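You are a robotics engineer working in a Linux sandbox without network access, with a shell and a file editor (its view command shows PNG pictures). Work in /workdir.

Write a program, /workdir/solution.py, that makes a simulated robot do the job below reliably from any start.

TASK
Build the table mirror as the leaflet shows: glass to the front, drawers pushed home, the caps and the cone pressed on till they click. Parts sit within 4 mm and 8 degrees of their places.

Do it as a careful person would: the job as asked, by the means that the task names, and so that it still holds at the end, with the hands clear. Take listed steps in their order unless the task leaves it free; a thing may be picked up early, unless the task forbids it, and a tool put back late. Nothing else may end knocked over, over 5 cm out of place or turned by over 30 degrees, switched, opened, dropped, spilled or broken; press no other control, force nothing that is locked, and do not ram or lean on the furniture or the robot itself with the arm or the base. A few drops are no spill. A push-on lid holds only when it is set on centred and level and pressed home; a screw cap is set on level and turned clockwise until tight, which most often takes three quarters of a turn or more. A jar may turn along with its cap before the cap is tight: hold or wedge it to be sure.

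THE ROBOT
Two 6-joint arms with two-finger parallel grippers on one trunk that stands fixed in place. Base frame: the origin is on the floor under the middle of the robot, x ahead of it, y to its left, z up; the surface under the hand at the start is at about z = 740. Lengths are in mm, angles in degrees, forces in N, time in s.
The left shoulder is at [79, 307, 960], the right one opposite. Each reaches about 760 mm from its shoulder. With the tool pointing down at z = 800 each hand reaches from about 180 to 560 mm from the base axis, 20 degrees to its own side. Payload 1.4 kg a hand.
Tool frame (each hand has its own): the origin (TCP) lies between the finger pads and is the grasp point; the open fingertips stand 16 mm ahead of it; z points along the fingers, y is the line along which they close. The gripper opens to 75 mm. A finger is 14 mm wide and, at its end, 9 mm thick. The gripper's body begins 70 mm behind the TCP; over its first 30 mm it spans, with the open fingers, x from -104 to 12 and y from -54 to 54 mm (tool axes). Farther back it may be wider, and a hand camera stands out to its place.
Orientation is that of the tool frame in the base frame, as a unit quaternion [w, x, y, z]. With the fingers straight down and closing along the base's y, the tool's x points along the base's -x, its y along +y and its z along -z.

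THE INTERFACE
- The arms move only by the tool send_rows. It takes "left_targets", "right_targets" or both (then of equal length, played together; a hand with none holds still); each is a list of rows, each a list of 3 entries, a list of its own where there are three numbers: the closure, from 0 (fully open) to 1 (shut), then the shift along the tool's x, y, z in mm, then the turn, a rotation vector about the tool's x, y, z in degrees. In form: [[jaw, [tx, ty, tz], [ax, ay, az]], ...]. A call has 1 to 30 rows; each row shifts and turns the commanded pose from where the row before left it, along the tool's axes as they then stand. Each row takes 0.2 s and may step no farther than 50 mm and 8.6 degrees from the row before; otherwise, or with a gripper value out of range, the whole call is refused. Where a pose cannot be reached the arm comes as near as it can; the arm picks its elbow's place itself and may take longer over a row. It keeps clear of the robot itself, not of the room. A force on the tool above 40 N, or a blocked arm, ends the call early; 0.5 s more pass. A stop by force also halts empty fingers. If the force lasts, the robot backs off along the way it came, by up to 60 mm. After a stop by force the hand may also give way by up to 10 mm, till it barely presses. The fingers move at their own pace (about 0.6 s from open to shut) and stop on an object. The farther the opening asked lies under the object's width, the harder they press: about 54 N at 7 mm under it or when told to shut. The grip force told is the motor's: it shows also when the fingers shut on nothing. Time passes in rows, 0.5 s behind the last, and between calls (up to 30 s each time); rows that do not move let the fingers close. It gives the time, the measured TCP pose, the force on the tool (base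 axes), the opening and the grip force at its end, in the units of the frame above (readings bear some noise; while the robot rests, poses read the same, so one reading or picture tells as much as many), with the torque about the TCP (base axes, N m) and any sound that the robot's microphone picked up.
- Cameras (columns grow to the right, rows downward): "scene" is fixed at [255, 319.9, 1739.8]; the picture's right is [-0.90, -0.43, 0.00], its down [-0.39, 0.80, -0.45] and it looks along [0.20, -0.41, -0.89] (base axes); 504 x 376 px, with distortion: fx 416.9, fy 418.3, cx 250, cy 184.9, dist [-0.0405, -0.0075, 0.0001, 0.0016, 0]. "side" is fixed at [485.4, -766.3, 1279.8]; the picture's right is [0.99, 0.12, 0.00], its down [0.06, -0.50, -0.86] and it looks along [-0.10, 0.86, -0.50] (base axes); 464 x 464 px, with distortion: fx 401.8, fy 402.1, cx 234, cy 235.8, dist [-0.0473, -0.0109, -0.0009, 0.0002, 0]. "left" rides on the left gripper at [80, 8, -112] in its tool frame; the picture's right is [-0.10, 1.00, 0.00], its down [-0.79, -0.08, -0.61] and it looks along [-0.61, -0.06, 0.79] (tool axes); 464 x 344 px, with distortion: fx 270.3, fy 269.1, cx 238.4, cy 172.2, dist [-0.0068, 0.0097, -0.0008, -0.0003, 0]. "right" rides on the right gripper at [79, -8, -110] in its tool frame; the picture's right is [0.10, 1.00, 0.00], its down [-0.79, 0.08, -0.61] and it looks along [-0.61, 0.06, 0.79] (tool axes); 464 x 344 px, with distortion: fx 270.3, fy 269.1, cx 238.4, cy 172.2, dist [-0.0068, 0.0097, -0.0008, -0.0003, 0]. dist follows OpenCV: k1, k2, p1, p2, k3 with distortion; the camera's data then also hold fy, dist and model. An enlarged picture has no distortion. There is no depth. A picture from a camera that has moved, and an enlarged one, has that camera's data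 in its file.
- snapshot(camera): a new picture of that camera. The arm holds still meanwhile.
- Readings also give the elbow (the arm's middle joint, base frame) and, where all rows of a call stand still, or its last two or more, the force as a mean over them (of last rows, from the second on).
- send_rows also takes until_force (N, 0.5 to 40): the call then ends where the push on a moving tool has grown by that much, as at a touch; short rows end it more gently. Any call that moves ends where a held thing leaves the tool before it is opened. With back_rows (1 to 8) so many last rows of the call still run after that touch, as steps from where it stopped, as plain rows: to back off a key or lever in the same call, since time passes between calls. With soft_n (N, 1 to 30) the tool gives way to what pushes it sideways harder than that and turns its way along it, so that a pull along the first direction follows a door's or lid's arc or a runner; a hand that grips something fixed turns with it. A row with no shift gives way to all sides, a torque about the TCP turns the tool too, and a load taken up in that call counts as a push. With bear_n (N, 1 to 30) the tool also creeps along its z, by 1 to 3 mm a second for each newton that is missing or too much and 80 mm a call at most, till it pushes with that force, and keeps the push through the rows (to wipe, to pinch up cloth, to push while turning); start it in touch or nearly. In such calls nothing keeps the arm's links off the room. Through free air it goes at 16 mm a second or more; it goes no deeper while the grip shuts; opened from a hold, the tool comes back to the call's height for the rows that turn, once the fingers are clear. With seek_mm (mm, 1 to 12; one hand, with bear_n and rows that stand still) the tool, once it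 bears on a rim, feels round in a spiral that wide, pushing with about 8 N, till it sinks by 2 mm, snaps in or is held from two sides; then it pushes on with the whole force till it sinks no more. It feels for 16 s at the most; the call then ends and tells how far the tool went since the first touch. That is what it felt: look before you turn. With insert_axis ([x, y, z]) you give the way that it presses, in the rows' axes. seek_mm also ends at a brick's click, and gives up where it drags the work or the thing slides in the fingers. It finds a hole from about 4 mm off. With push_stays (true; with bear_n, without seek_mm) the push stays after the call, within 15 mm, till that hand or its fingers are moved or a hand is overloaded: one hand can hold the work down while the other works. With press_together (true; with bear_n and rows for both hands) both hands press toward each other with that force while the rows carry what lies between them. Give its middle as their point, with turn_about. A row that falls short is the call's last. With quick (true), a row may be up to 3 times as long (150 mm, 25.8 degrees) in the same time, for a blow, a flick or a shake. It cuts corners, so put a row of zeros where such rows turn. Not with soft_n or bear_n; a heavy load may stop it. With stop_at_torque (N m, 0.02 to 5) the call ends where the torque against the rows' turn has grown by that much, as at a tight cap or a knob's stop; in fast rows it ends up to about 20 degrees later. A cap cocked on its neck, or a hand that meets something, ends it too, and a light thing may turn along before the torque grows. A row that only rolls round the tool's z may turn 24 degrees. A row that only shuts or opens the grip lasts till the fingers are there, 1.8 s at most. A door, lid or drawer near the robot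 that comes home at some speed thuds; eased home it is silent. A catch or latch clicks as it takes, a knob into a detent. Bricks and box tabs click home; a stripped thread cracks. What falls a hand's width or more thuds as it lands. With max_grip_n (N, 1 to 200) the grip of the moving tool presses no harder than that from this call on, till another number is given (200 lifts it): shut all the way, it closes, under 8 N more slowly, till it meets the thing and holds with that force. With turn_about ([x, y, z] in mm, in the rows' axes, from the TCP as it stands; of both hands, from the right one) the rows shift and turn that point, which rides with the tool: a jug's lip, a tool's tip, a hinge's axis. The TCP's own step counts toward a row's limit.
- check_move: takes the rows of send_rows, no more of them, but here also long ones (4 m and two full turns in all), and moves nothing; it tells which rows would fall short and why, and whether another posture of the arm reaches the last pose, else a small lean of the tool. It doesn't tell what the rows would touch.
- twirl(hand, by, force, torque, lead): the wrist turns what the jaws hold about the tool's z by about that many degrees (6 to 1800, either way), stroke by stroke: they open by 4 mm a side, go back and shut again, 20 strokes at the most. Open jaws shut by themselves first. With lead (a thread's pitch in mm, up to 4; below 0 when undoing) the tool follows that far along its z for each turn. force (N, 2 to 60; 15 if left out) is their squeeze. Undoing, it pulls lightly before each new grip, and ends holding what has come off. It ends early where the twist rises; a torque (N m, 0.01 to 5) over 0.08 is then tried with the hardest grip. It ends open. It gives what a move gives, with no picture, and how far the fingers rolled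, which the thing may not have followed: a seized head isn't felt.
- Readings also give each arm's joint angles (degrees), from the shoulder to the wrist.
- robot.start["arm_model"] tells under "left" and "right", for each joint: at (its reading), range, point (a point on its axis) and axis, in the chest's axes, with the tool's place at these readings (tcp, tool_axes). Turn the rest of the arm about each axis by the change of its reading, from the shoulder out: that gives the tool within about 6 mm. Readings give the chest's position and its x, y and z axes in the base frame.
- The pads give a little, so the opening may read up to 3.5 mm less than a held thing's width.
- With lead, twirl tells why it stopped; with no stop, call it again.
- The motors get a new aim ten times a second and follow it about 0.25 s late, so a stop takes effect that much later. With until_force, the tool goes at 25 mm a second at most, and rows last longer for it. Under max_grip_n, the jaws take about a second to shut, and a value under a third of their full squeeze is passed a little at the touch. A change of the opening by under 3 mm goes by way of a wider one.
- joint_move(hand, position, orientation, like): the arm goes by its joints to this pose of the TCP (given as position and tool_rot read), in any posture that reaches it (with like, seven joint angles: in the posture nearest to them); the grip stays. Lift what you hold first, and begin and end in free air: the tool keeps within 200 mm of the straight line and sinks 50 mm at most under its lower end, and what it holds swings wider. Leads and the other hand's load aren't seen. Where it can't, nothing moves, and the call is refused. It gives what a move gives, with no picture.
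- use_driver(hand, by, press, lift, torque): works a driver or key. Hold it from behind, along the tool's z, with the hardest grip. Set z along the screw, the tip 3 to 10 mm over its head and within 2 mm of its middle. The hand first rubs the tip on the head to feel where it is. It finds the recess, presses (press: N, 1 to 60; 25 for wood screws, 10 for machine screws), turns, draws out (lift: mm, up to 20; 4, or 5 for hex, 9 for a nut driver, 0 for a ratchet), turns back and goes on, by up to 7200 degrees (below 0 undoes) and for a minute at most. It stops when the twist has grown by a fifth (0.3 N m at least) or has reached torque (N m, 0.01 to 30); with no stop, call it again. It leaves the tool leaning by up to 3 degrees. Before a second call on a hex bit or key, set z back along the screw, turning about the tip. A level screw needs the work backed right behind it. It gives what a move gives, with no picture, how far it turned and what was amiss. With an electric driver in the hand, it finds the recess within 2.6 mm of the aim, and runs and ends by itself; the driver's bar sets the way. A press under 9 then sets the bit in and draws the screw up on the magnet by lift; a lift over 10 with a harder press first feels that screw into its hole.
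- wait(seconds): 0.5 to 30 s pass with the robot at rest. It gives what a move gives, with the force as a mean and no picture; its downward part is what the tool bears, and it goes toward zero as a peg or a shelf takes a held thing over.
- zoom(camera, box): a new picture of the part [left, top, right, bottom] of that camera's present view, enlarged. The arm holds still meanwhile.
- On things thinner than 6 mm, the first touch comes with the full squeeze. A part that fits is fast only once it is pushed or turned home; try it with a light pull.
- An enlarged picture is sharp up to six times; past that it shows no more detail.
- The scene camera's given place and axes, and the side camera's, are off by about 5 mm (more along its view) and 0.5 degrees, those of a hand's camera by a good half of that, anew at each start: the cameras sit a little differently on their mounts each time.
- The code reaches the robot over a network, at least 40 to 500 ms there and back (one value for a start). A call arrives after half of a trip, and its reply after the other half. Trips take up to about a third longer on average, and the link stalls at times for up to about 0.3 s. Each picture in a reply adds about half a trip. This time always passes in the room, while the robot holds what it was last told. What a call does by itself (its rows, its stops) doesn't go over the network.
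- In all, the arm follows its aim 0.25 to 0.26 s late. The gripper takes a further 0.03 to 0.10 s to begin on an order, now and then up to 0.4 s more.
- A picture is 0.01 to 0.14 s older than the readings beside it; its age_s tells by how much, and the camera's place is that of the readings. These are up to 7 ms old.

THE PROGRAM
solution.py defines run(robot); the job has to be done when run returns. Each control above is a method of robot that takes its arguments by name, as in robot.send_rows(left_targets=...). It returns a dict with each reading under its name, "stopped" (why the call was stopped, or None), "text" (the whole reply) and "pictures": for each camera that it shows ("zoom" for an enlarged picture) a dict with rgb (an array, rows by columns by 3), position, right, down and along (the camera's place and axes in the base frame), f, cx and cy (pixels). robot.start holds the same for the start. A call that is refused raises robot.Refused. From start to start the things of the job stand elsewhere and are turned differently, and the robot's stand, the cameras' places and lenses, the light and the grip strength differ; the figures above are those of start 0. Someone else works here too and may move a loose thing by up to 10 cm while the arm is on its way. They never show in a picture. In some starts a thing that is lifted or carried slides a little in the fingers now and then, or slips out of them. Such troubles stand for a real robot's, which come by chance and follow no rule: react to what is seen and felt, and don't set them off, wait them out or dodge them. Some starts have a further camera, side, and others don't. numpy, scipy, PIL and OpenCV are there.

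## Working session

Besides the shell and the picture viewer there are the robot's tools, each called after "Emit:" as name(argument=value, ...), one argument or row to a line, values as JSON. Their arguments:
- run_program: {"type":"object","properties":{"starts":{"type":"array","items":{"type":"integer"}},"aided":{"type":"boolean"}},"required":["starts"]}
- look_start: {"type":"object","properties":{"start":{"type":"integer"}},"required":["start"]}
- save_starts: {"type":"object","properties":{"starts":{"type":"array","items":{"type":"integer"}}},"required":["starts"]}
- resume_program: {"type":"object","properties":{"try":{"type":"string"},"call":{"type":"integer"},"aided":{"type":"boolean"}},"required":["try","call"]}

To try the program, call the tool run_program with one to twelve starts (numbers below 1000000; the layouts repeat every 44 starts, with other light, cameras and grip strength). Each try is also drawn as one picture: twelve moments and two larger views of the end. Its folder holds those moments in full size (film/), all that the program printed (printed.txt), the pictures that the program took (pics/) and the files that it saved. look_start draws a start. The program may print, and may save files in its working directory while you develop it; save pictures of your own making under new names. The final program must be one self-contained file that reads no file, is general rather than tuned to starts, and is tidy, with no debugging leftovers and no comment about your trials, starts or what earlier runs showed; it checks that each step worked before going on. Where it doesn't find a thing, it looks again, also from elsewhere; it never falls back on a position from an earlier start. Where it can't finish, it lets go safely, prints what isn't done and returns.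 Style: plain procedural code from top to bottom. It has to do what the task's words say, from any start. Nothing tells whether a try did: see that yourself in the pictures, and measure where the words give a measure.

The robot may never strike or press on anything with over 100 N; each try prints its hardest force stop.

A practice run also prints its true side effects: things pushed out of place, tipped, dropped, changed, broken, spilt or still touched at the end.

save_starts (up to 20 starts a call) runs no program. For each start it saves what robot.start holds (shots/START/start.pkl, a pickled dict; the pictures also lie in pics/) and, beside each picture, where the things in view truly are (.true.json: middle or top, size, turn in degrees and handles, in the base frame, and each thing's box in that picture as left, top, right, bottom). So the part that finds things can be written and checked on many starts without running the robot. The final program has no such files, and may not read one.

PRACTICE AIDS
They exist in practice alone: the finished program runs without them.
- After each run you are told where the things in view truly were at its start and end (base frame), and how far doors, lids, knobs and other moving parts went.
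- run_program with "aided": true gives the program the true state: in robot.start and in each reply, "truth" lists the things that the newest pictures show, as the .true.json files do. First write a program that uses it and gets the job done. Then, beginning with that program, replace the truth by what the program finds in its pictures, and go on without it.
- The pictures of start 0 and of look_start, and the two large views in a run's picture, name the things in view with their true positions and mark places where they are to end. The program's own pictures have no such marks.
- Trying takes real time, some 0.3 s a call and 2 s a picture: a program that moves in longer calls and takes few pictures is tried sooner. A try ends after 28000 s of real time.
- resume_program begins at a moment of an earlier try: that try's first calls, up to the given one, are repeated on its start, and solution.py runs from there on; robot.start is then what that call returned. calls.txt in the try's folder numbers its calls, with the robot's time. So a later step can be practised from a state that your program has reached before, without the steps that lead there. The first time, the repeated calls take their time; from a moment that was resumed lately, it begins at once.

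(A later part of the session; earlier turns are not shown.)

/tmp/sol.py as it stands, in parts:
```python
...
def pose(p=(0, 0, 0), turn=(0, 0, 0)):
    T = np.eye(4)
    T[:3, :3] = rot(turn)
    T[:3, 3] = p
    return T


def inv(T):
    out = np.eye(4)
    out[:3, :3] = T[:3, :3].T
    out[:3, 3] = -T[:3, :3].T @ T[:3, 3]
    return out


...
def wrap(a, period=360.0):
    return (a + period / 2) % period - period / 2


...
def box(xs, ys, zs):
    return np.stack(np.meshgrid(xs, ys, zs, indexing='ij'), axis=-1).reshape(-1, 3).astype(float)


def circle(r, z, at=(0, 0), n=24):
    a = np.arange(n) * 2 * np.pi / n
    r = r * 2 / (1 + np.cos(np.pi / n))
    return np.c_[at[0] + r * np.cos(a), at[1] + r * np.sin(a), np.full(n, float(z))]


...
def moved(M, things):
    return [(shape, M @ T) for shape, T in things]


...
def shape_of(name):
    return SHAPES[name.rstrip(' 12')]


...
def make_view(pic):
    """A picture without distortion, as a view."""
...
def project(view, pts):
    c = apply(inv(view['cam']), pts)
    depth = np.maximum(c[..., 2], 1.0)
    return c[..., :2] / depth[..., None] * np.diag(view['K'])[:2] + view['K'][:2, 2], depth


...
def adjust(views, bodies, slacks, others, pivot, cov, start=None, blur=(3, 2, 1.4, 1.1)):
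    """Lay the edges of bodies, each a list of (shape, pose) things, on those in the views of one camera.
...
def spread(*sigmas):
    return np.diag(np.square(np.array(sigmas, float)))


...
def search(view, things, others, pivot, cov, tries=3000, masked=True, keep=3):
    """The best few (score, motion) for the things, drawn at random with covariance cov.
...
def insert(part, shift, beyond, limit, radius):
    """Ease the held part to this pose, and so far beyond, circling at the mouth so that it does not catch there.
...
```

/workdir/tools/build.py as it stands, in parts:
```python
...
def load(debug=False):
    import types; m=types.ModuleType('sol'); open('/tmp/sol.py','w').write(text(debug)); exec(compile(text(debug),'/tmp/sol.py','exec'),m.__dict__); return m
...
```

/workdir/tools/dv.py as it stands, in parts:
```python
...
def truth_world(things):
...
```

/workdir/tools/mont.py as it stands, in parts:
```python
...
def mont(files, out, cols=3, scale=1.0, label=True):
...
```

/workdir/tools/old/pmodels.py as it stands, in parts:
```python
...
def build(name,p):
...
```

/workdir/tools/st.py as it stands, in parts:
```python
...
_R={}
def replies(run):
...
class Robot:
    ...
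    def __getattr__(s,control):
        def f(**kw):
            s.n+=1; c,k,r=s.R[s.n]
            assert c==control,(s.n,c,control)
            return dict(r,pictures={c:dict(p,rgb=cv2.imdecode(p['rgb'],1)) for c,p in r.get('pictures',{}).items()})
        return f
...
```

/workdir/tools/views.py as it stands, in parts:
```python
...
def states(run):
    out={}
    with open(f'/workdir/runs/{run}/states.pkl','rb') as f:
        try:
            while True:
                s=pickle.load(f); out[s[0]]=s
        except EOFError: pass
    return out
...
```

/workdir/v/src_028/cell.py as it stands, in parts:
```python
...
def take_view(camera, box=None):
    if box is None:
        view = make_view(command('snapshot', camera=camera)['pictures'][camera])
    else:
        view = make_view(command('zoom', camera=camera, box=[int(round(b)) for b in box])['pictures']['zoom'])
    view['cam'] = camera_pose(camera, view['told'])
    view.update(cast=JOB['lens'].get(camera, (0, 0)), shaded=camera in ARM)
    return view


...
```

View /workdir/v/a.png

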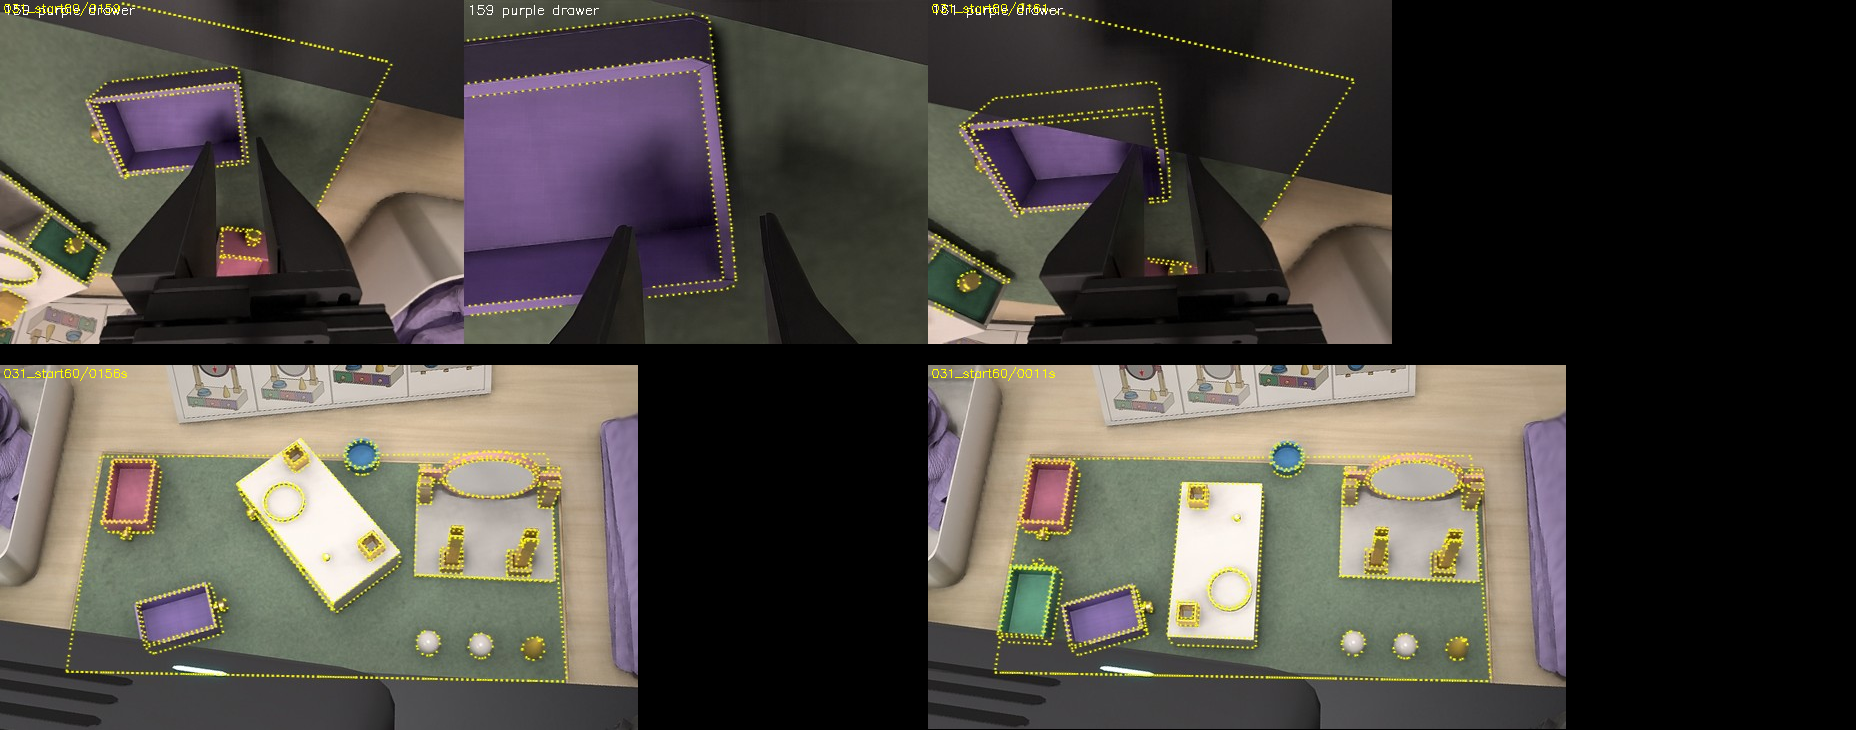

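```bash
cd /workdir && cat > /tmp/base.py <<'E'
import sys,re,glob,pickle; sys.path.insert(0,'/workdir/tools')
import numpy as np, build
m=build.load()
np.set_printoptions(precision=1,suppress=True,linewidth=200)
for d in sorted(glob.glob('/workdir/runs/0[23][671]_start*')):
    if '021' in d: continue
    errs=[]
    for l in open(d+'/debug.txt'):
        x=re.search(r'^\[(\d+)\].*chest moved.*est \[([^]]*)\] y(\S+) t\S+ true \[([^]]*)\] y(\S+)',l)
        if x: errs.append(np.r_[np.array(x[2].split(),float)-eval(x[4]),m.wrap(float(x[3])-float(x[5]))])
    if not errs: continue
    out=[]
    with open(d+'/states.pkl','rb') as f:
        try:
            while True:
                s=pickle.load(f)
                if s[0] in (40,120,400): out.append(np.r_[s[2]['left']['x'][18:21],s[2]['right']['x'][18:21]])
        except Exception: pass
    print(d[-11:],np.median(errs,axis=0),*out)
E
timeout 500 python3 /tmp/base.py
```

```text
/026_start1 [10.3  2.8  0.   0.6] [22.8 -3.  -1.2  4.5 -0.9 -0.5] [22.8 -4.  -2.   7.5 -1.  -1.7] [24.  -2.7 -2.9  9.1 -2.7 -0.7]
026_start13 [10.7 -5.8  0.  -0.1] [ 5.2 -4.7 -0.1  8.3 -3.7 -0.3] [ 9.4 -5.7  3.5  8.6 -2.7  0.6] [12.4 -5.4  6.6  9.7 -3.6  0.2]
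026_start14 [ 5.3 -0.9  0.  -0.2] [ 6.8  0.   1.1 -2.3 -3.2 -0.8] [ 8.4 -0.7  1.9 -3.5 -2.7  1. ] [10.3 -1.1  2.8 -2.5 -2.   1.1]
026_start15 [-2.1  1.   0.  -0.4] [-6.6  2.4  1.5 -5.5  1.7  0.1] [-3.5  2.4  4.4 -7.8  1.8  1.1] [-2.5  2.4  6.7 -4.1  1.1  4.3]
026_start16 [  7.9 -13.3   0.   -0.2] [  5.7  -9.6   0.3  -3.6 -11.7   0.8] [ 11.6 -13.3   0.7  -2.9 -11.2   0.9]
026_start17 [-1.  -3.1  0.  -0.5] [ 2.5  0.   0.6  5.  -3.  -1.7] [ 3.4 -2.9  1.3  2.8 -3.2 -1.9] [ 3.1 -3.4  0.3  6.9 -2.3 -0.4]
026_start18 [5.3 6.3 0.  0.1] [10.5  1.9  2.8 -3.2  1.  -0.1] [18.8 -2.   0.9 -3.3  0.2  2.9] [15.9  0.7  5.1 -4.   0.3  5. ]
/026_start3 [ 2.2  5.3  0.  -0.3] [-1.8  5.1  1.  -5.7  6.3 -0.6] [ 0.9  6.3  3.  -7.6  7.1  0.8] [ 1.   6.9 -0.1 -6.8  7.   2.6]
027_start19 [12.8 -2.   0.  -0.2] [11.4  0.3  0.6  0.3 -2.3 -0.1] [15.4 -1.4  1.1  1.5 -2.6  0.9] [17.4 -1.4  5.5  3.4 -2.6  2.8]
027_start46 [8.8 0.9 0.  0.2] [ 0.1 -1.9 -0.6 -0.3 -2.   1.3] [-3.8 -4.4  3.  -0.6 -1.5  3.2] [-4.6 -5.4  3.1  2.9 -1.5  5.7]
027_start54 [ 7.4 -3.7  0.   0. ] [-0.6 -0.4  0.3 12.9 -0.6  1.3] [ 1.6  1.  -0.5 15.4 -0.5  1.4] [ 2.4  0.4  1.6 20.1  0.5 -1.8]
027_start55 [ 4.2 -3.4  0.  -0.1] [ 3.4 -1.9  1.4 -9.  -3.5 -1.6] [  6.5  -2.7   5.6 -12.7  -4.4  -0.2] [ 6.6 -2.2 10.4 -9.7 -3.7  4.8]
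027_start58 [15.2 -1.5  0.   0.1] [16.  -0.9  0.9  4.  -3.5 -0.6] [19.8 -0.3 -0.5  4.9 -0.5  1.1] [22.1  0.1  3.8  7.   0.4  2.7]
027_start60 [17.1  3.5  0.   0.9] [11.7 -0.5  0.6  7.5 -0.6  1.3] [15.6 -0.2 -0.2  8.3 -0.8 -0.6]
027_start62 [ 1.4 -0.8  0.  -0.5] [12.2  0.3  1.9 -9.5 -2.   0.7] [ 18.7  -1.3   0.5 -10.3  -3.6   0.5] [ 18.3  -0.7   1.9 -10.5  -4.4   0.2]
31_start102 [ 5.  -2.5  0.  -0.3] [ 6.4  0.8  0.9 -3.9 -3.6  0. ] [ 9.9 -0.7  1.5 -4.8 -2.4 -0.4] [11.1 -0.2  5.4 -3.4 -2.6 -2. ]
31_start104 [18.1  0.2  0.   0.2] [11.  -0.6  0.4  3.1 -3.1  1. ] [17.6 -0.1  0.2  3.4 -1.6  3.5]
031_start44 [ 0.4  0.5  0.  -0.9] [-9.   7.5 -0.1 -2.9  2.8 -0.4] [-10.5   6.7   2.3  -9.    4.6   0.4] [-10.9   7.9   4.9  -4.8   6.1   2.6]
031_start49 [-0.1  5.6  0.  -0.2] [ 8.3  3.7 -0.5 -0.5  0.2  0.5] [11.9  4.2 -1.3 -0.5 -1.6  0.9] [13.5  5.2 -1.3  2.4  1.2  2.3]
031_start57 [10.1 -2.1  0.   0.8] [ 5.3 -4.1  0.6  6.7 -2.1  0.6] [ 7.  -4.6  2.3  8.4 -3.6  2.4] [ 9.6 -4.6  5.1 10.8 -3.1  3.2]
031_start60 [17.4  3.4  0.   0.1] [13.3 -0.2  0.3  7.1 -0.7  1.5] [15.9  0.7 -2.   8.2 -0.3 -0.9]
031_start61 [-8.6 -1.3  0.   0.3] [-4.  -2.5  1.   0.3 -1.   0.2] [-4.  -2.8  1.9 -0.7 -1.7  0.9] [-5.1 -1.9  0.8  1.8 -2.7 -0.4]
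031_start63 [-7.3  1.3  0.   0.4] [ -4.4   1.7   0.5 -11.7  -3.5   1.5] [ -2.5   2.    1.6 -12.7  -4.2   1.9] [ -1.5   1.2   4.5 -11.6  -4.    2.9]
```

```bash
cd /workdir && cat > /tmp/tr.py <<'E'
import sys; sys.path.insert(0,'/workdir/tools')
import st; from st import *
import dv
m=st.m
ims=[]
for run in sys.argv[1:]:
    R=replies(run)
    n=next(i for i,r in enumerate(R) if r[0]=='snapshot' and r[1]['camera']=='scene')
    p=R[n][2]['pictures']['scene']; v=m.make_view(dict(p,rgb=cv2.imdecode(p['rgb'],1)))
    W=dv.truth_world(R[n][2]['truth']); 
    if 'board' not in W: W['board']=W['mirror']@m.pose((-205,-100,-64))
    th=[(m.shape_of(k),T) for k,T in W.items()]
    eye=v['cam'][:3,3]; cov=m.spread(6,6,9,.5,.5,.5)
    s=m.search(v,th,[],eye,cov,keep=1)
    f=m.adjust([v],[th],[m.EXACT],[],eye,cov,[s[0][1],np.eye(4)])
    v['cam']=m.inv(f['moves'][0])@v['cam']
    im=cv2.resize((255*(v['rgb'][...,::-1]/255.)**0.6).astype(np.uint8),None,fx=1.9,fy=1.9,interpolation=cv2.INTER_CUBIC)
    for z,col in ((860,(0,255,255)),(800,(0,0,255))):
        for q in m.project(v,m.box((160,),np.arange(-430,431,20),(z,)))[0]:
            q=(q+0.5)*1.9-0.5; cv2.circle(im,(int(q[0]*16),int(q[1]*16)),16,col,-1,cv2.LINE_AA,4)
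    ims.append(im); st._R.clear()
mont(ims,'/workdir/v/a.png',2)
E
OMP_NUM_THREADS=1 timeout 300 python3 /tmp/tr.py 031_start60 031_start104 031_start63 031_start61
```

```text
(no output)
```

View /workdir/v/a.png

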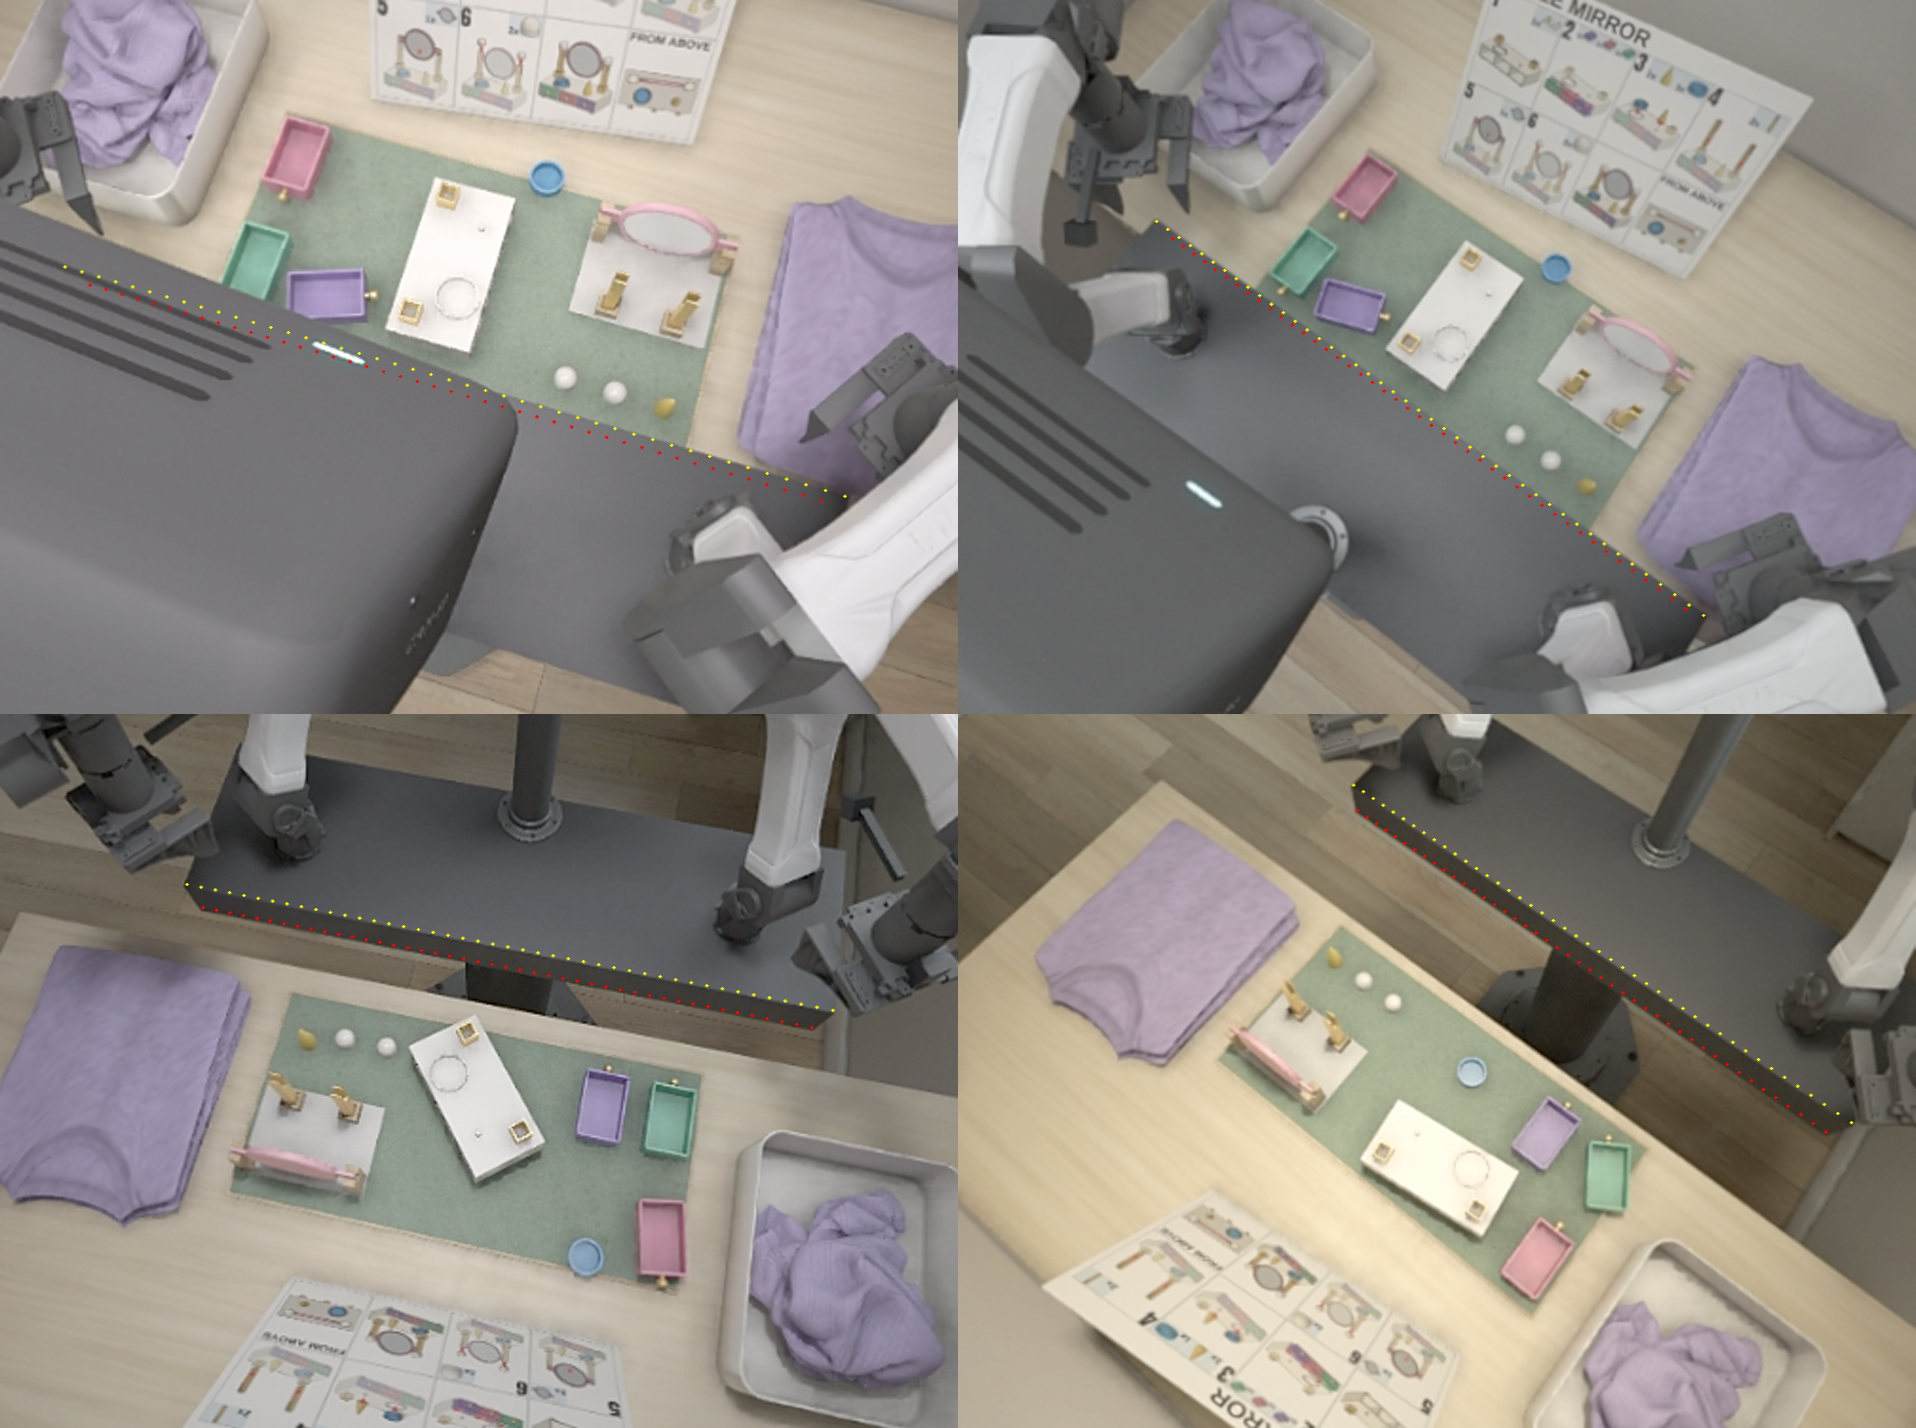

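```bash
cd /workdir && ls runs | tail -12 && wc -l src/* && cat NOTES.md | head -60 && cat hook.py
```

```text
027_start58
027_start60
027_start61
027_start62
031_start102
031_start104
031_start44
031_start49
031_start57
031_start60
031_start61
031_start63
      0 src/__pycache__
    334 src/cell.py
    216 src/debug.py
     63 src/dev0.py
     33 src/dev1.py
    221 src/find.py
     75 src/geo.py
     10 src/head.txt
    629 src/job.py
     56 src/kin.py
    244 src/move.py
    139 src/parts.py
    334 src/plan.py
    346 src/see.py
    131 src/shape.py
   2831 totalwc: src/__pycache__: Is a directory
```

```bash
cd /workdir && cat src/head.txt src/geo.py src/kin.py src/shape.py src/parts.py
```

```text
"""Build the table mirror as the leaflet shows.

The fixed camera finds the parts by laying their shapes on its pictures. The hand cameras then tell where
the hands truly are, and guide each part into its seat.
"""
import cv2
import numpy as np
from scipy.linalg import block_diag
from scipy.spatial import ConvexHull
from scipy.spatial.transform import Rotation
import numpy as np
import cv2
from scipy.spatial.transform import Rotation


# ---------------------------------------------------------------- rigid motions (mm, degrees)

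def rot(vec):
    return cv2.Rodrigues(np.radians(np.asarray(vec, float)))[0]


def rotvec(R):
    return np.degrees(Rotation.from_matrix(R[:3, :3]).as_rotvec())


def pose(p=(0, 0, 0), turn=(0, 0, 0)):
    T = np.eye(4)
    T[:3, :3] = rot(turn)
    T[:3, 3] = p
    return T


def inv(T):
    out = np.eye(4)
    out[:3, :3] = T[:3, :3].T
    out[:3, 3] = -T[:3, :3].T @ T[:3, 3]
    return out


def apply(T, pts):
    return np.asarray(pts, float) @ T[:3, :3].T + T[:3, 3]


def shifted(T, d):
    out = T.copy()
    out[:3, 3] += d
    return out


def unit(v):
    v = np.asarray(v, float)
    return v / np.maximum(np.linalg.norm(v, axis=-1, keepdims=True), 1e-9)


def yaw_of(T):
    return np.degrees(np.arctan2(T[1, 0] - T[0, 1], T[0, 0] + T[1, 1]))


def tilt_of(T):
    return np.degrees(np.arccos(np.clip(T[2, 2], -1, 1)))


def wrap(a, period=360.0):
    return (a + period / 2) % period - period / 2


def gap_between(A, B):
    """Distance and angle between two poses."""
    return np.linalg.norm(A[:3, 3] - B[:3, 3]), np.linalg.norm(rotvec(inv(A) @ B))


def alike(poses, T, turn, shift):
    """Which poses differ from T by less than about this turn (in radians) and shift."""
    return np.abs((poses - T)[..., :3, :] / (turn, turn, turn, shift)).max(axis=(-1, -2)) < 1


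def blend(A, B, s):
    T = A @ pose(turn=s * rotvec(inv(A) @ B))
    T[:3, 3] = (1 - s) * A[:3, 3] + s * B[:3, 3]
    return T


def tool_down(p, heading=0.0, pitch=0.0, roll=0.0):
    """Tool pose whose camera faces along heading; pitch leans the fingers that way, roll sideways."""
    return pose(p, (0, 0, heading)) @ pose(turn=(roll, 0, 0)) @ pose(turn=(0, 180 - pitch, 0))
from geo import *


# ---------------------------------------------------------------- arm kinematics

SIDE, OTHER = {'left': 1.0, 'right': -1.0}, {'left': 'right', 'right': 'left'}
BASE_X, BASE_Y, BASE_Z, SHOULDER_OUT = 60.0, 300.0, 960.0, 20.0
UPPER_ARM, FOREARM, WRIST_LINK = 264.0, (245.0, 60.0), 74.0
WRIST_IN_TOOL = np.array([-44.0, 0.0, -166.3])
JOINT_LOW = np.array([-148.0, -88.0, 23.0, -88.0, 2.0, -118.0])
JOINT_HIGH = np.array([173.0, 118.0, 175.0, 88.0, 178.0, 118.0])
TOOL_AT_REST = np.diag([-1.0, 1.0, -1.0])
PARKED = np.array([-35.0, -25.0, 120.0, 85.0, 90.0, 0.0])


def links(hand, q):
    """Frames of the six links, each at its joint, and then the tool's."""
    s = SIDE[hand]
    T1 = pose((BASE_X, s * BASE_Y, BASE_Z), (0, 0, -s * q[0]))
    T2 = T1 @ pose((SHOULDER_OUT, 0, 0), (0, q[1], 0))
    T3 = T2 @ pose((0, 0, UPPER_ARM), (0, q[2] - 90, 0))
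    T4 = T3 @ pose((FOREARM[0], 0, FOREARM[1]), (0, q[3] - 90, 0))
    T5 = T4 @ pose((0, 0, -WRIST_LINK), (s * (q[4] - 90), 0, 0))
    T6 = T5 @ pose(turn=(0, 0, s * q[5]))
    return [T1, T2, T3, T4, T5, T6, T6 @ pose(turn=(0, 180, 0)) @ pose(-WRIST_IN_TOOL)]


def forward(hand, q):
    return links(hand, q)[-1]


def inverse(hand, T):
    """Joint angles for a tool pose, or for an array of them; out of reach, the elbow's is past its limit."""
    s = SIDE[hand]
    x, y, z = np.moveaxis(T[..., :3, :3] @ WRIST_IN_TOOL + T[..., :3, 3] - (BASE_X, s * BASE_Y, BASE_Z), -1, 0)
    az = np.arctan2(y, x)
    M = T[..., :3, :3] @ TOOL_AT_REST
    ahead = np.cos(az) * M[..., 0, 2] + np.sin(az) * M[..., 1, 2]
    aside = np.cos(az)[..., None] * M[..., 1, :] - np.sin(az)[..., None] * M[..., 0, :]
    pitch = np.arctan2(ahead, M[..., 2, 2])
    lean = -np.arcsin(np.clip(aside[..., 2], -1, 1))
    spin = np.arctan2(aside[..., 0], aside[..., 1])
    r = np.hypot(x, y) + WRIST_LINK * np.sin(pitch) - SHOULDER_OUT
    h = z + WRIST_LINK * np.cos(pitch)
    fore = np.hypot(*FOREARM)
    c = (r * r + h * h - UPPER_ARM ** 2 - fore ** 2) / (2 * UPPER_ARM * fore)
    bend = np.arccos(np.clip(c, -1, 1)) - 2 * np.maximum(c - 1, 0)
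    q2 = np.arctan2(r, h) - np.arctan2(fore * np.sin(bend), UPPER_ARM + fore * np.cos(bend))
    q3 = bend + np.arctan2(FOREARM[1], FOREARM[0])
    q4 = wrap(pitch - q2 - q3 + np.pi, 2 * np.pi)
    return np.degrees(np.stack([-s * az, q2, q3, q4, np.pi / 2 + s * lean, s * spin], axis=-1))


def margin_of(q):
    """Degrees from the nearest joint limit."""
    return np.minimum(q - JOINT_LOW, JOINT_HIGH - q).min(axis=-1)
from geo import *
from scipy.spatial import ConvexHull


# ---------------------------------------------------------------- shapes made of convex solids

def box(xs, ys, zs):
    return np.stack(np.meshgrid(xs, ys, zs, indexing='ij'), axis=-1).reshape(-1, 3).astype(float)


def circle(r, z, at=(0, 0), n=24):
    a = np.arange(n) * 2 * np.pi / n
    r = r * 2 / (1 + np.cos(np.pi / n))
    return np.c_[at[0] + r * np.cos(a), at[1] + r * np.sin(a), np.full(n, float(z))]


def turned(profile, at=(0, 0), n=24):
    return np.vstack([circle(r, z, at, n) for r, z in profile])


def along_y(pts, height=0.0):
    """Lay a shape that was turned about z along y."""
    return np.c_[pts[:, 0], pts[:, 2], pts[:, 1] + height]


def quad(xs, ys, zs):
    return box(xs, ys, zs)[[0, 1, 3, 2]]


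def hull_of(pts):
    """Faces (as planes), edges (ends and both face normals) and triangles of a convex solid."""
    hull = ConvexHull(pts)
    edges = []
    for i, tri in enumerate(hull.simplices):
        for k, j in enumerate(hull.neighbors[i]):
            if j > i and hull.equations[i, :3] @ hull.equations[j, :3] < 0.99999:
                a, b = np.delete(tri, k)
                edges.append((pts[a], pts[b], hull.equations[i, :3], hull.equations[j, :3]))
    return np.unique(hull.equations.round(6), axis=0), edges, hull


def depth_in(shape, pts):
    """Distance of points from each solid of a shape, below 0 inside (a lower bound outside)."""
    planes = shape['planes']
    return np.maximum.reduceat(pts @ planes[:, :3].T + planes[:, 3], shape['first'], axis=1)


def make_shape(solids, lines=(), step=1.5, skin_step=5.0):
    """A shape from (points, colour) solids and lines or loops, given as (points, normal), on their faces."""
    hulls = [hull_of(np.asarray(p, float)) for p, _ in solids]
    shape = {'planes': np.vstack([h[0] for h in hulls]),
             'first': np.cumsum([0] + [len(h[0]) for h in hulls[:-1]]),
             'solids': [p for p, _ in solids], 'corners': np.vstack([p for p, _ in solids]), 'feet': 0.0}
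    colours = shape['colours'] = np.array([c for _, c in solids])
    edges = [e + (k,) for k, h in enumerate(hulls) for e in h[1]]
    for pts, normal in lines:
        normals = np.broadcast_to(normal, pts.shape)
        edges += [(a, b, n, n, -1) for a, b, n in zip(pts, np.roll(pts, -1, axis=0), normals)][len(pts) == 2:]
    rows = []
    for a, b, n1, n2, owner in edges:
        length = np.linalg.norm(b - a)
        n = max(1, round(length / step))
        rows += [np.r_[a + (b - a) * (i + 0.5) / n, (b - a) / length, n1, n2, owner, length / n] for i in range(n)]
    rows = np.array(rows)
    probes = np.vstack([shape['corners'], rows[rows[:, 12] >= 0, :3]])
    shape['probes'] = probes[np.unique(np.round(probes / 5), axis=0, return_index=True)[1]]
    p, n1, n2, owner = rows[:, :3], rows[:, 6:9], rows[:, 9:12], rows[:, 12].astype(int)
    sharp = (np.sum(n1 * n2, axis=1) < 0.8) | (owner < 0)
    alike = colours[owner][:, None] == colours[None, :]
    covered = [((depth_in(shape, p + 0.2 * d) < 0) & alike).any(axis=1) for d in (n1 - n2, n2 - n1, n1 + n2)]
    seam = sharp & (owner >= 0) & (covered[0] | covered[1]) & ~covered[2]
    shape.update(edge=p[~seam], way=rows[~seam, 3:6], n1=n1[~seam], n2=n2[~seam], sharp=sharp[~seam],
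                 length=rows[~seam, 13])
    rng = np.random.default_rng(0)
    skin = []
    for (pts, colour), (_, _, hull) in zip(solids, hulls):
        tri = np.asarray(pts, float)[hull.simplices]
        area = np.linalg.norm(np.cross(tri[:, 1] - tri[:, 0], tri[:, 2] - tri[:, 0]), axis=1) / 2
        n = int(area.sum() / skin_step ** 2) + 1
        pick = np.searchsorted(np.cumsum(area), (np.arange(n) + 0.5) / n * area.sum())
        mix = rng.dirichlet((1, 1, 1), n)
        skin.append((np.einsum('nk,nkd->nd', mix, tri[pick]), hull.equations[pick, :3], np.full(n, colour)))
    p, normal, colour = (np.concatenate(x) for x in zip(*skin))
    outside = depth_in(shape, p + 0.2 * normal).min(axis=1) > 0
    shape.update(skin=p[outside], skin_normal=normal[outside], skin_colour=colour[outside])
    shape['middle'] = (shape['corners'].min(axis=0) + shape['corners'].max(axis=0)) / 2
    shape['half'] = np.ptp(shape['corners'], axis=0) / 2
    shape['radius'] = np.linalg.norm(shape['corners'] - shape['middle'], axis=1).max()
    return shape


def middle_of(shape, T):
    return apply(T, shape['middle'])


def moved(M, things):
    return [(shape, M @ T) for shape, T in things]


def hidden_by(shape, T, eye, pts, grow):
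    """Which points the shape at pose T, grown by some mm, hides from the eye."""
    back = inv(T)
    eye = apply(back, eye)
    rays = apply(back, pts) - eye
    to_middle = shape['middle'] - eye
    reach = np.clip(rays @ to_middle / np.sum(rays * rays, axis=1), 0, 1)
    near = np.linalg.norm(rays * reach[:, None] - to_middle, axis=1) < shape['radius'] + abs(grow)
    out = np.zeros(len(pts), bool)
    if near.any():
        planes = shape['planes']
        slope = rays[near] @ planes[:, :3].T
        slope[np.abs(slope) < 1e-9] = 1e-9
        t = (grow - planes[:, :3] @ eye - planes[:, 3]) / slope
        enter = np.maximum.reduceat(np.where(slope < 0, t, 0), shape['first'], axis=1)
        leave = np.minimum.reduceat(np.where(slope > 0, t, 1), shape['first'], axis=1)
        out[near] = (np.maximum(enter, 0) < np.minimum(leave, 1)).any(axis=1)
    return out


def distance_to(shape, T, pts, far=40.0):
    """Least distance of the points from the shape at pose T, up to far."""
    local = apply(inv(T), pts)
    local = local[(np.abs(local - shape['middle']) < shape['half'] + far).all(axis=1)]
    return min(far, depth_in(shape, local).min()) if len(local) else far


def distance_between(a, b, far=40.0):
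    """Distance between two (shape, pose) things, up to far; below 0 where they overlap."""
    if np.linalg.norm(middle_of(*a) - middle_of(*b)) > a[0]['radius'] + b[0]['radius'] + far:
        return far
    return min(distance_to(*one, apply(other[1], other[0]['probes']), far) for one, other in ((a, b), (b, a)))
from shape import *


# ---------------------------------------------------------------- the parts and the gripper
# Each part's origin is the middle of its foot (a drawer's: of its front's foot; the mirror's: its centre),
# with x to the right and y to the back as seen from its front.

TABLE_Z, FELT_Z = 740.0, 748.0
UP, FRONT = np.array([0, 0, 1.0]), np.array([0, -1.0, 0])
CHEST_TOP, BAY_FLOOR, BAY_PITCH, BAY_SUNK = 52.3, 12.1, 64.0, 4.0
SOCKETS, RING, PEG = [(-74.1, 26.5), (74.1, 26.5)], (-40.1, -18.8), (50.1, -21.7)
POST_HEIGHT, FORK_DEPTH, TAB_HALF, CAP_DEPTH, DRAWER_LENGTH = 107.0, 32.0, 10.4, 9.0, 90.0
DRAWERS = {'green drawer': -BAY_PITCH, 'pink drawer': 0.0, 'purple drawer': BAY_PITCH}


def square(at, half, zs):
    return box((at[0] - half, at[0] + half), (at[1] - half, at[1] + half), zs)


def chest_shape():
    solids = [(box((-98, 98), (-50, 50), (9, CHEST_TOP)), 'white'),
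              (turned([(3.8, CHEST_TOP), (3.8, CHEST_TOP + 7.2)], PEG, 12), 'white')]
    solids += [(square(at, 11.2, (CHEST_TOP, 74.2)), 'gold') for at in SOCKETS]
    lines = [(quad((x - 30.15, x + 30.15), (-50,), (11.9, 49.6)), FRONT) for x in DRAWERS.values()]
    lines += [(square(at, 8.5, (74.2,))[[0, 1, 3, 2]], UP) for at in SOCKETS]
    outward = circle(1, 0, n=32)
    for radius, facing in ((25.2, outward), (22.9, -outward)):
        lines += [(circle(radius, CHEST_TOP + 4, RING, 32), UP), (circle(radius, CHEST_TOP, RING, 32), facing)]
    return dict(make_shape(solids, lines), feet=9.0)


def drawer_shape(colour):
    tray = np.vstack([box((-28.9, 28.9), (3, 87), (0, 31.2)), box((-28, 28), (DRAWER_LENGTH,), (2.5, 31.2))])
    return make_shape([(box((-29, 29), (0, 3), (0, 34)), colour), (tray, colour),
                       (along_y(turned([(6.5, -13), (6.5, -6.7)], n=16), 17), 'gold'),
                       (along_y(turned([(3.4, -6.7), (3.4, 0)], n=12), 17), 'gold')],
                      [(quad((-26, 26), (3.3, DRAWER_LENGTH - 3), (31.2,)), UP), (box((-29, 29), (0,), (3,)), FRONT)],
                      skin_step=4)


def post_shape():
    fork = POST_HEIGHT - FORK_DEPTH
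    tines = [np.vstack([box((-6.9, 6.9), (s * 3.1, s * 6.9), (fork, POST_HEIGHT - 3)),
                        box((-6.9, 6.9), (s * 5.7, s * 6.9), (POST_HEIGHT,))]) for s in (-1, 1)]
    return make_shape([(p, 'gold') for p in [square((0, 0), 6.9, (0, fork))] + tines], step=1.0, skin_step=3)


def mirror_shape():
    tabs = [(box((s * 55, s * 80.5), (-2.35, 2.35), (-TAB_HALF, TAB_HALF)), 'rose') for s in (-1, 1)]
    shape = make_shape([(along_y(turned([(56.6, -4.9), (56.6, 4.9)], n=48)), 'rose')] + tabs,
                       [(along_y(circle(51.1, -4.9, n=48)), FRONT)], skin_step=3)
    glass = (shape['skin'][:, 1] < -4.8) & (np.hypot(shape['skin'][:, 0], shape['skin'][:, 2]) < 52)
    shape['skin_colour'][glass] = ''
    return shape


def stand_shape():
    solids = [(box((-83.7, 83.7), (-62, 62), (0, 3.5)), 'white')]
    for s in (-1, 1):
        xs = (s * 74.2 - 7.8, s * 74.2 + 7.8)
        solids += [(square((s * 40, -45), 13, (3.5, 21.6)), 'wood'), (box(xs, (32.2, 57.8), (3.5, 52)), 'wood'),
                   (box(xs, (32.2, 40.9), (52, 66)), 'wood'), (box(xs, (49.1, 57.8), (52, 66)), 'wood')]
    return make_shape(solids, [(square((s * 40, -45), 9, (21.6,))[[0, 1, 3, 2]], UP) for s in (-1, 1)])


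def finger_shape(side):
    """A finger whose pad lies in y = 0; only its outline is trusted."""
    rings = [box((a, b), (0, side * y), (z,)) for z, a, b, y in (
        (14.6, -2.5, 5, 2.8), (12, -6.9, 7, 2.8), (-4, -19.5, 7.7, 4.4), (-24, -31.4, 8.6, 9.6), (-48, -48, 10, 18.9),
        (-68, -66, 11, 21))]
    heel = box((-102, 11), (0, side * 21), (-68, -52))
    shape = make_shape([(np.vstack(pair), 'black') for pair in zip(rings, rings[1:])] + [(heel, '')], step=1.0)
    near_tip = shape['edge'][:, 2] > -44
    shape.update({key: shape[key][near_tip] for key in ('edge', 'way', 'n1', 'n2', 'length')})
    shape['sharp'] = np.zeros(near_tip.sum(), bool)
    return shape


def finger_hull(side):
    """The space that a finger keeps for itself: it touches things as if its hollow back were filled."""
    return make_shape([(np.vstack([box((-8, 7), (0, side * 8), (15,)), box((-100, 11), (0, side * 21), (-68, -57))]), '')],
                      step=4, skin_step=30)


def all_shapes():
    shapes = {name: drawer_shape(name.split()[0]) for name in DRAWERS}
    shapes.update(
        chest=chest_shape(), post=post_shape(), mirror=mirror_shape(), stand=stand_shape(),
        board=make_shape([(box((-296.8, 296.8), (-146.8, 146.8), (-0.1, 0)), 'felt')], step=3, skin_step=15),
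        cap=make_shape([(turned([(13.2, 0), (13.4, 12), (11.4, 17.5), (8.3, 20.2), (2, 22)]), 'white')], step=1, skin_step=2),
        cone=make_shape([(turned([(11.9, 0), (11.95, 8.8), (2.2, 49.2)]), 'yellow')], step=1, skin_step=2),
        dish=make_shape([(turned([(22.05, 0.1), (22.05, 15.8)], n=32), 'blue')], [(circle(19, 15.8, n=32), UP)], 1, 3),
        palm=make_shape([(box((-104, 9), (-54, 54), (-100, -68)), ''), (square((-44, 0), 30, (-205, -100)), '')],
                        step=5, skin_step=30),
        bracket=make_shape([(box((-14, 85), (-14, 14), (-132, -120)), '')], step=5, skin_step=30),
        camera=make_shape([(square((0, 0), 13, (-26, 0)), '')], step=5),
        fingers=(finger_shape(1), finger_shape(-1)), hulls=(finger_hull(1), finger_hull(-1)),
        trunk=make_shape([(box((-150, 160), (-430, 430), (800, 860)), '')]
                         + [(turned([(48, 860), (48, 1010)], (60, y), 12), '') for y in (-300, 300)], step=200, skin_step=500))
    return shapes


SHAPES = all_shapes()


ROUND = ('dish', 'cone', 'cap')
SEATS = {'cone': [pose(PEG + (CHEST_TOP,))], 'dish': [pose(RING + (CHEST_TOP,))],
         'post': [pose(at + (CHEST_TOP,)) for at in SOCKETS],
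         'mirror': [pose((0, SOCKETS[0][1], CHEST_TOP + POST_HEIGHT - FORK_DEPTH + TAB_HALF))],
         'cap': [pose(at + (CHEST_TOP + POST_HEIGHT - CAP_DEPTH,)) for at in SOCKETS],
         **{name: [pose((x, BAY_SUNK - 50, BAY_FLOOR))] for name, x in DRAWERS.items()}}
ABOUT = pose(turn=(0, 0, 180))
STAND_SEATS = {'mirror': [pose((0, 45, 64))], 'post': [pose((x, -45, 3.5)) for x in (-40, 40)]}
TOPS = {'chest': CHEST_TOP, 'stand': 3.5}     # what a part may fall on
# colour, width and height of the patch that gives a thing away
PATCHES = {'chest': ('white', 100, 45), 'stand': ('white', 110, 4), 'drawer': (None, 60, 18), 'dish': ('blue', 40, 9),
           'cone': ('yellow', 22, 18), 'cap': ('white', 24, 13), 'post': ('gold', 50, 10), 'mirror': ('rose', 120, 10)}
# the turns from upright in which a part may lie after a fall
FALLEN = {'drawer': [(0, 90, 0), (0, -90, 0), (180, 0, 0), (-90, 0, 0)], 'dish': [(90, 0, 0)], 'cone': [(103.5, 0, 0)],
          'cap': [(90, 0, 0), (180, 0, 0)], 'post': [(90, 0, 0), (0, 90, 0)], 'mirror': [(90, 0, 0), (-90, 0, 0)]}


def kind_of(name):
    return name.rstrip(' 12').split()[-1]


def shape_of(name):
    return SHAPES[name.rstrip(' 12')]


def seats_of(name):
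    """Where on the chest a part belongs."""
    return SEATS[name.rstrip(' 12')]


def gripper_at(T, gap, fingers='fingers'):
    """The two fingers and the palm as (shape, pose)."""
    return [(SHAPES[fingers][0], T @ pose((0, gap / 2, 0))), (SHAPES[fingers][1], T @ pose((0, -gap / 2, 0))),
            (SHAPES['palm'], T)]
```

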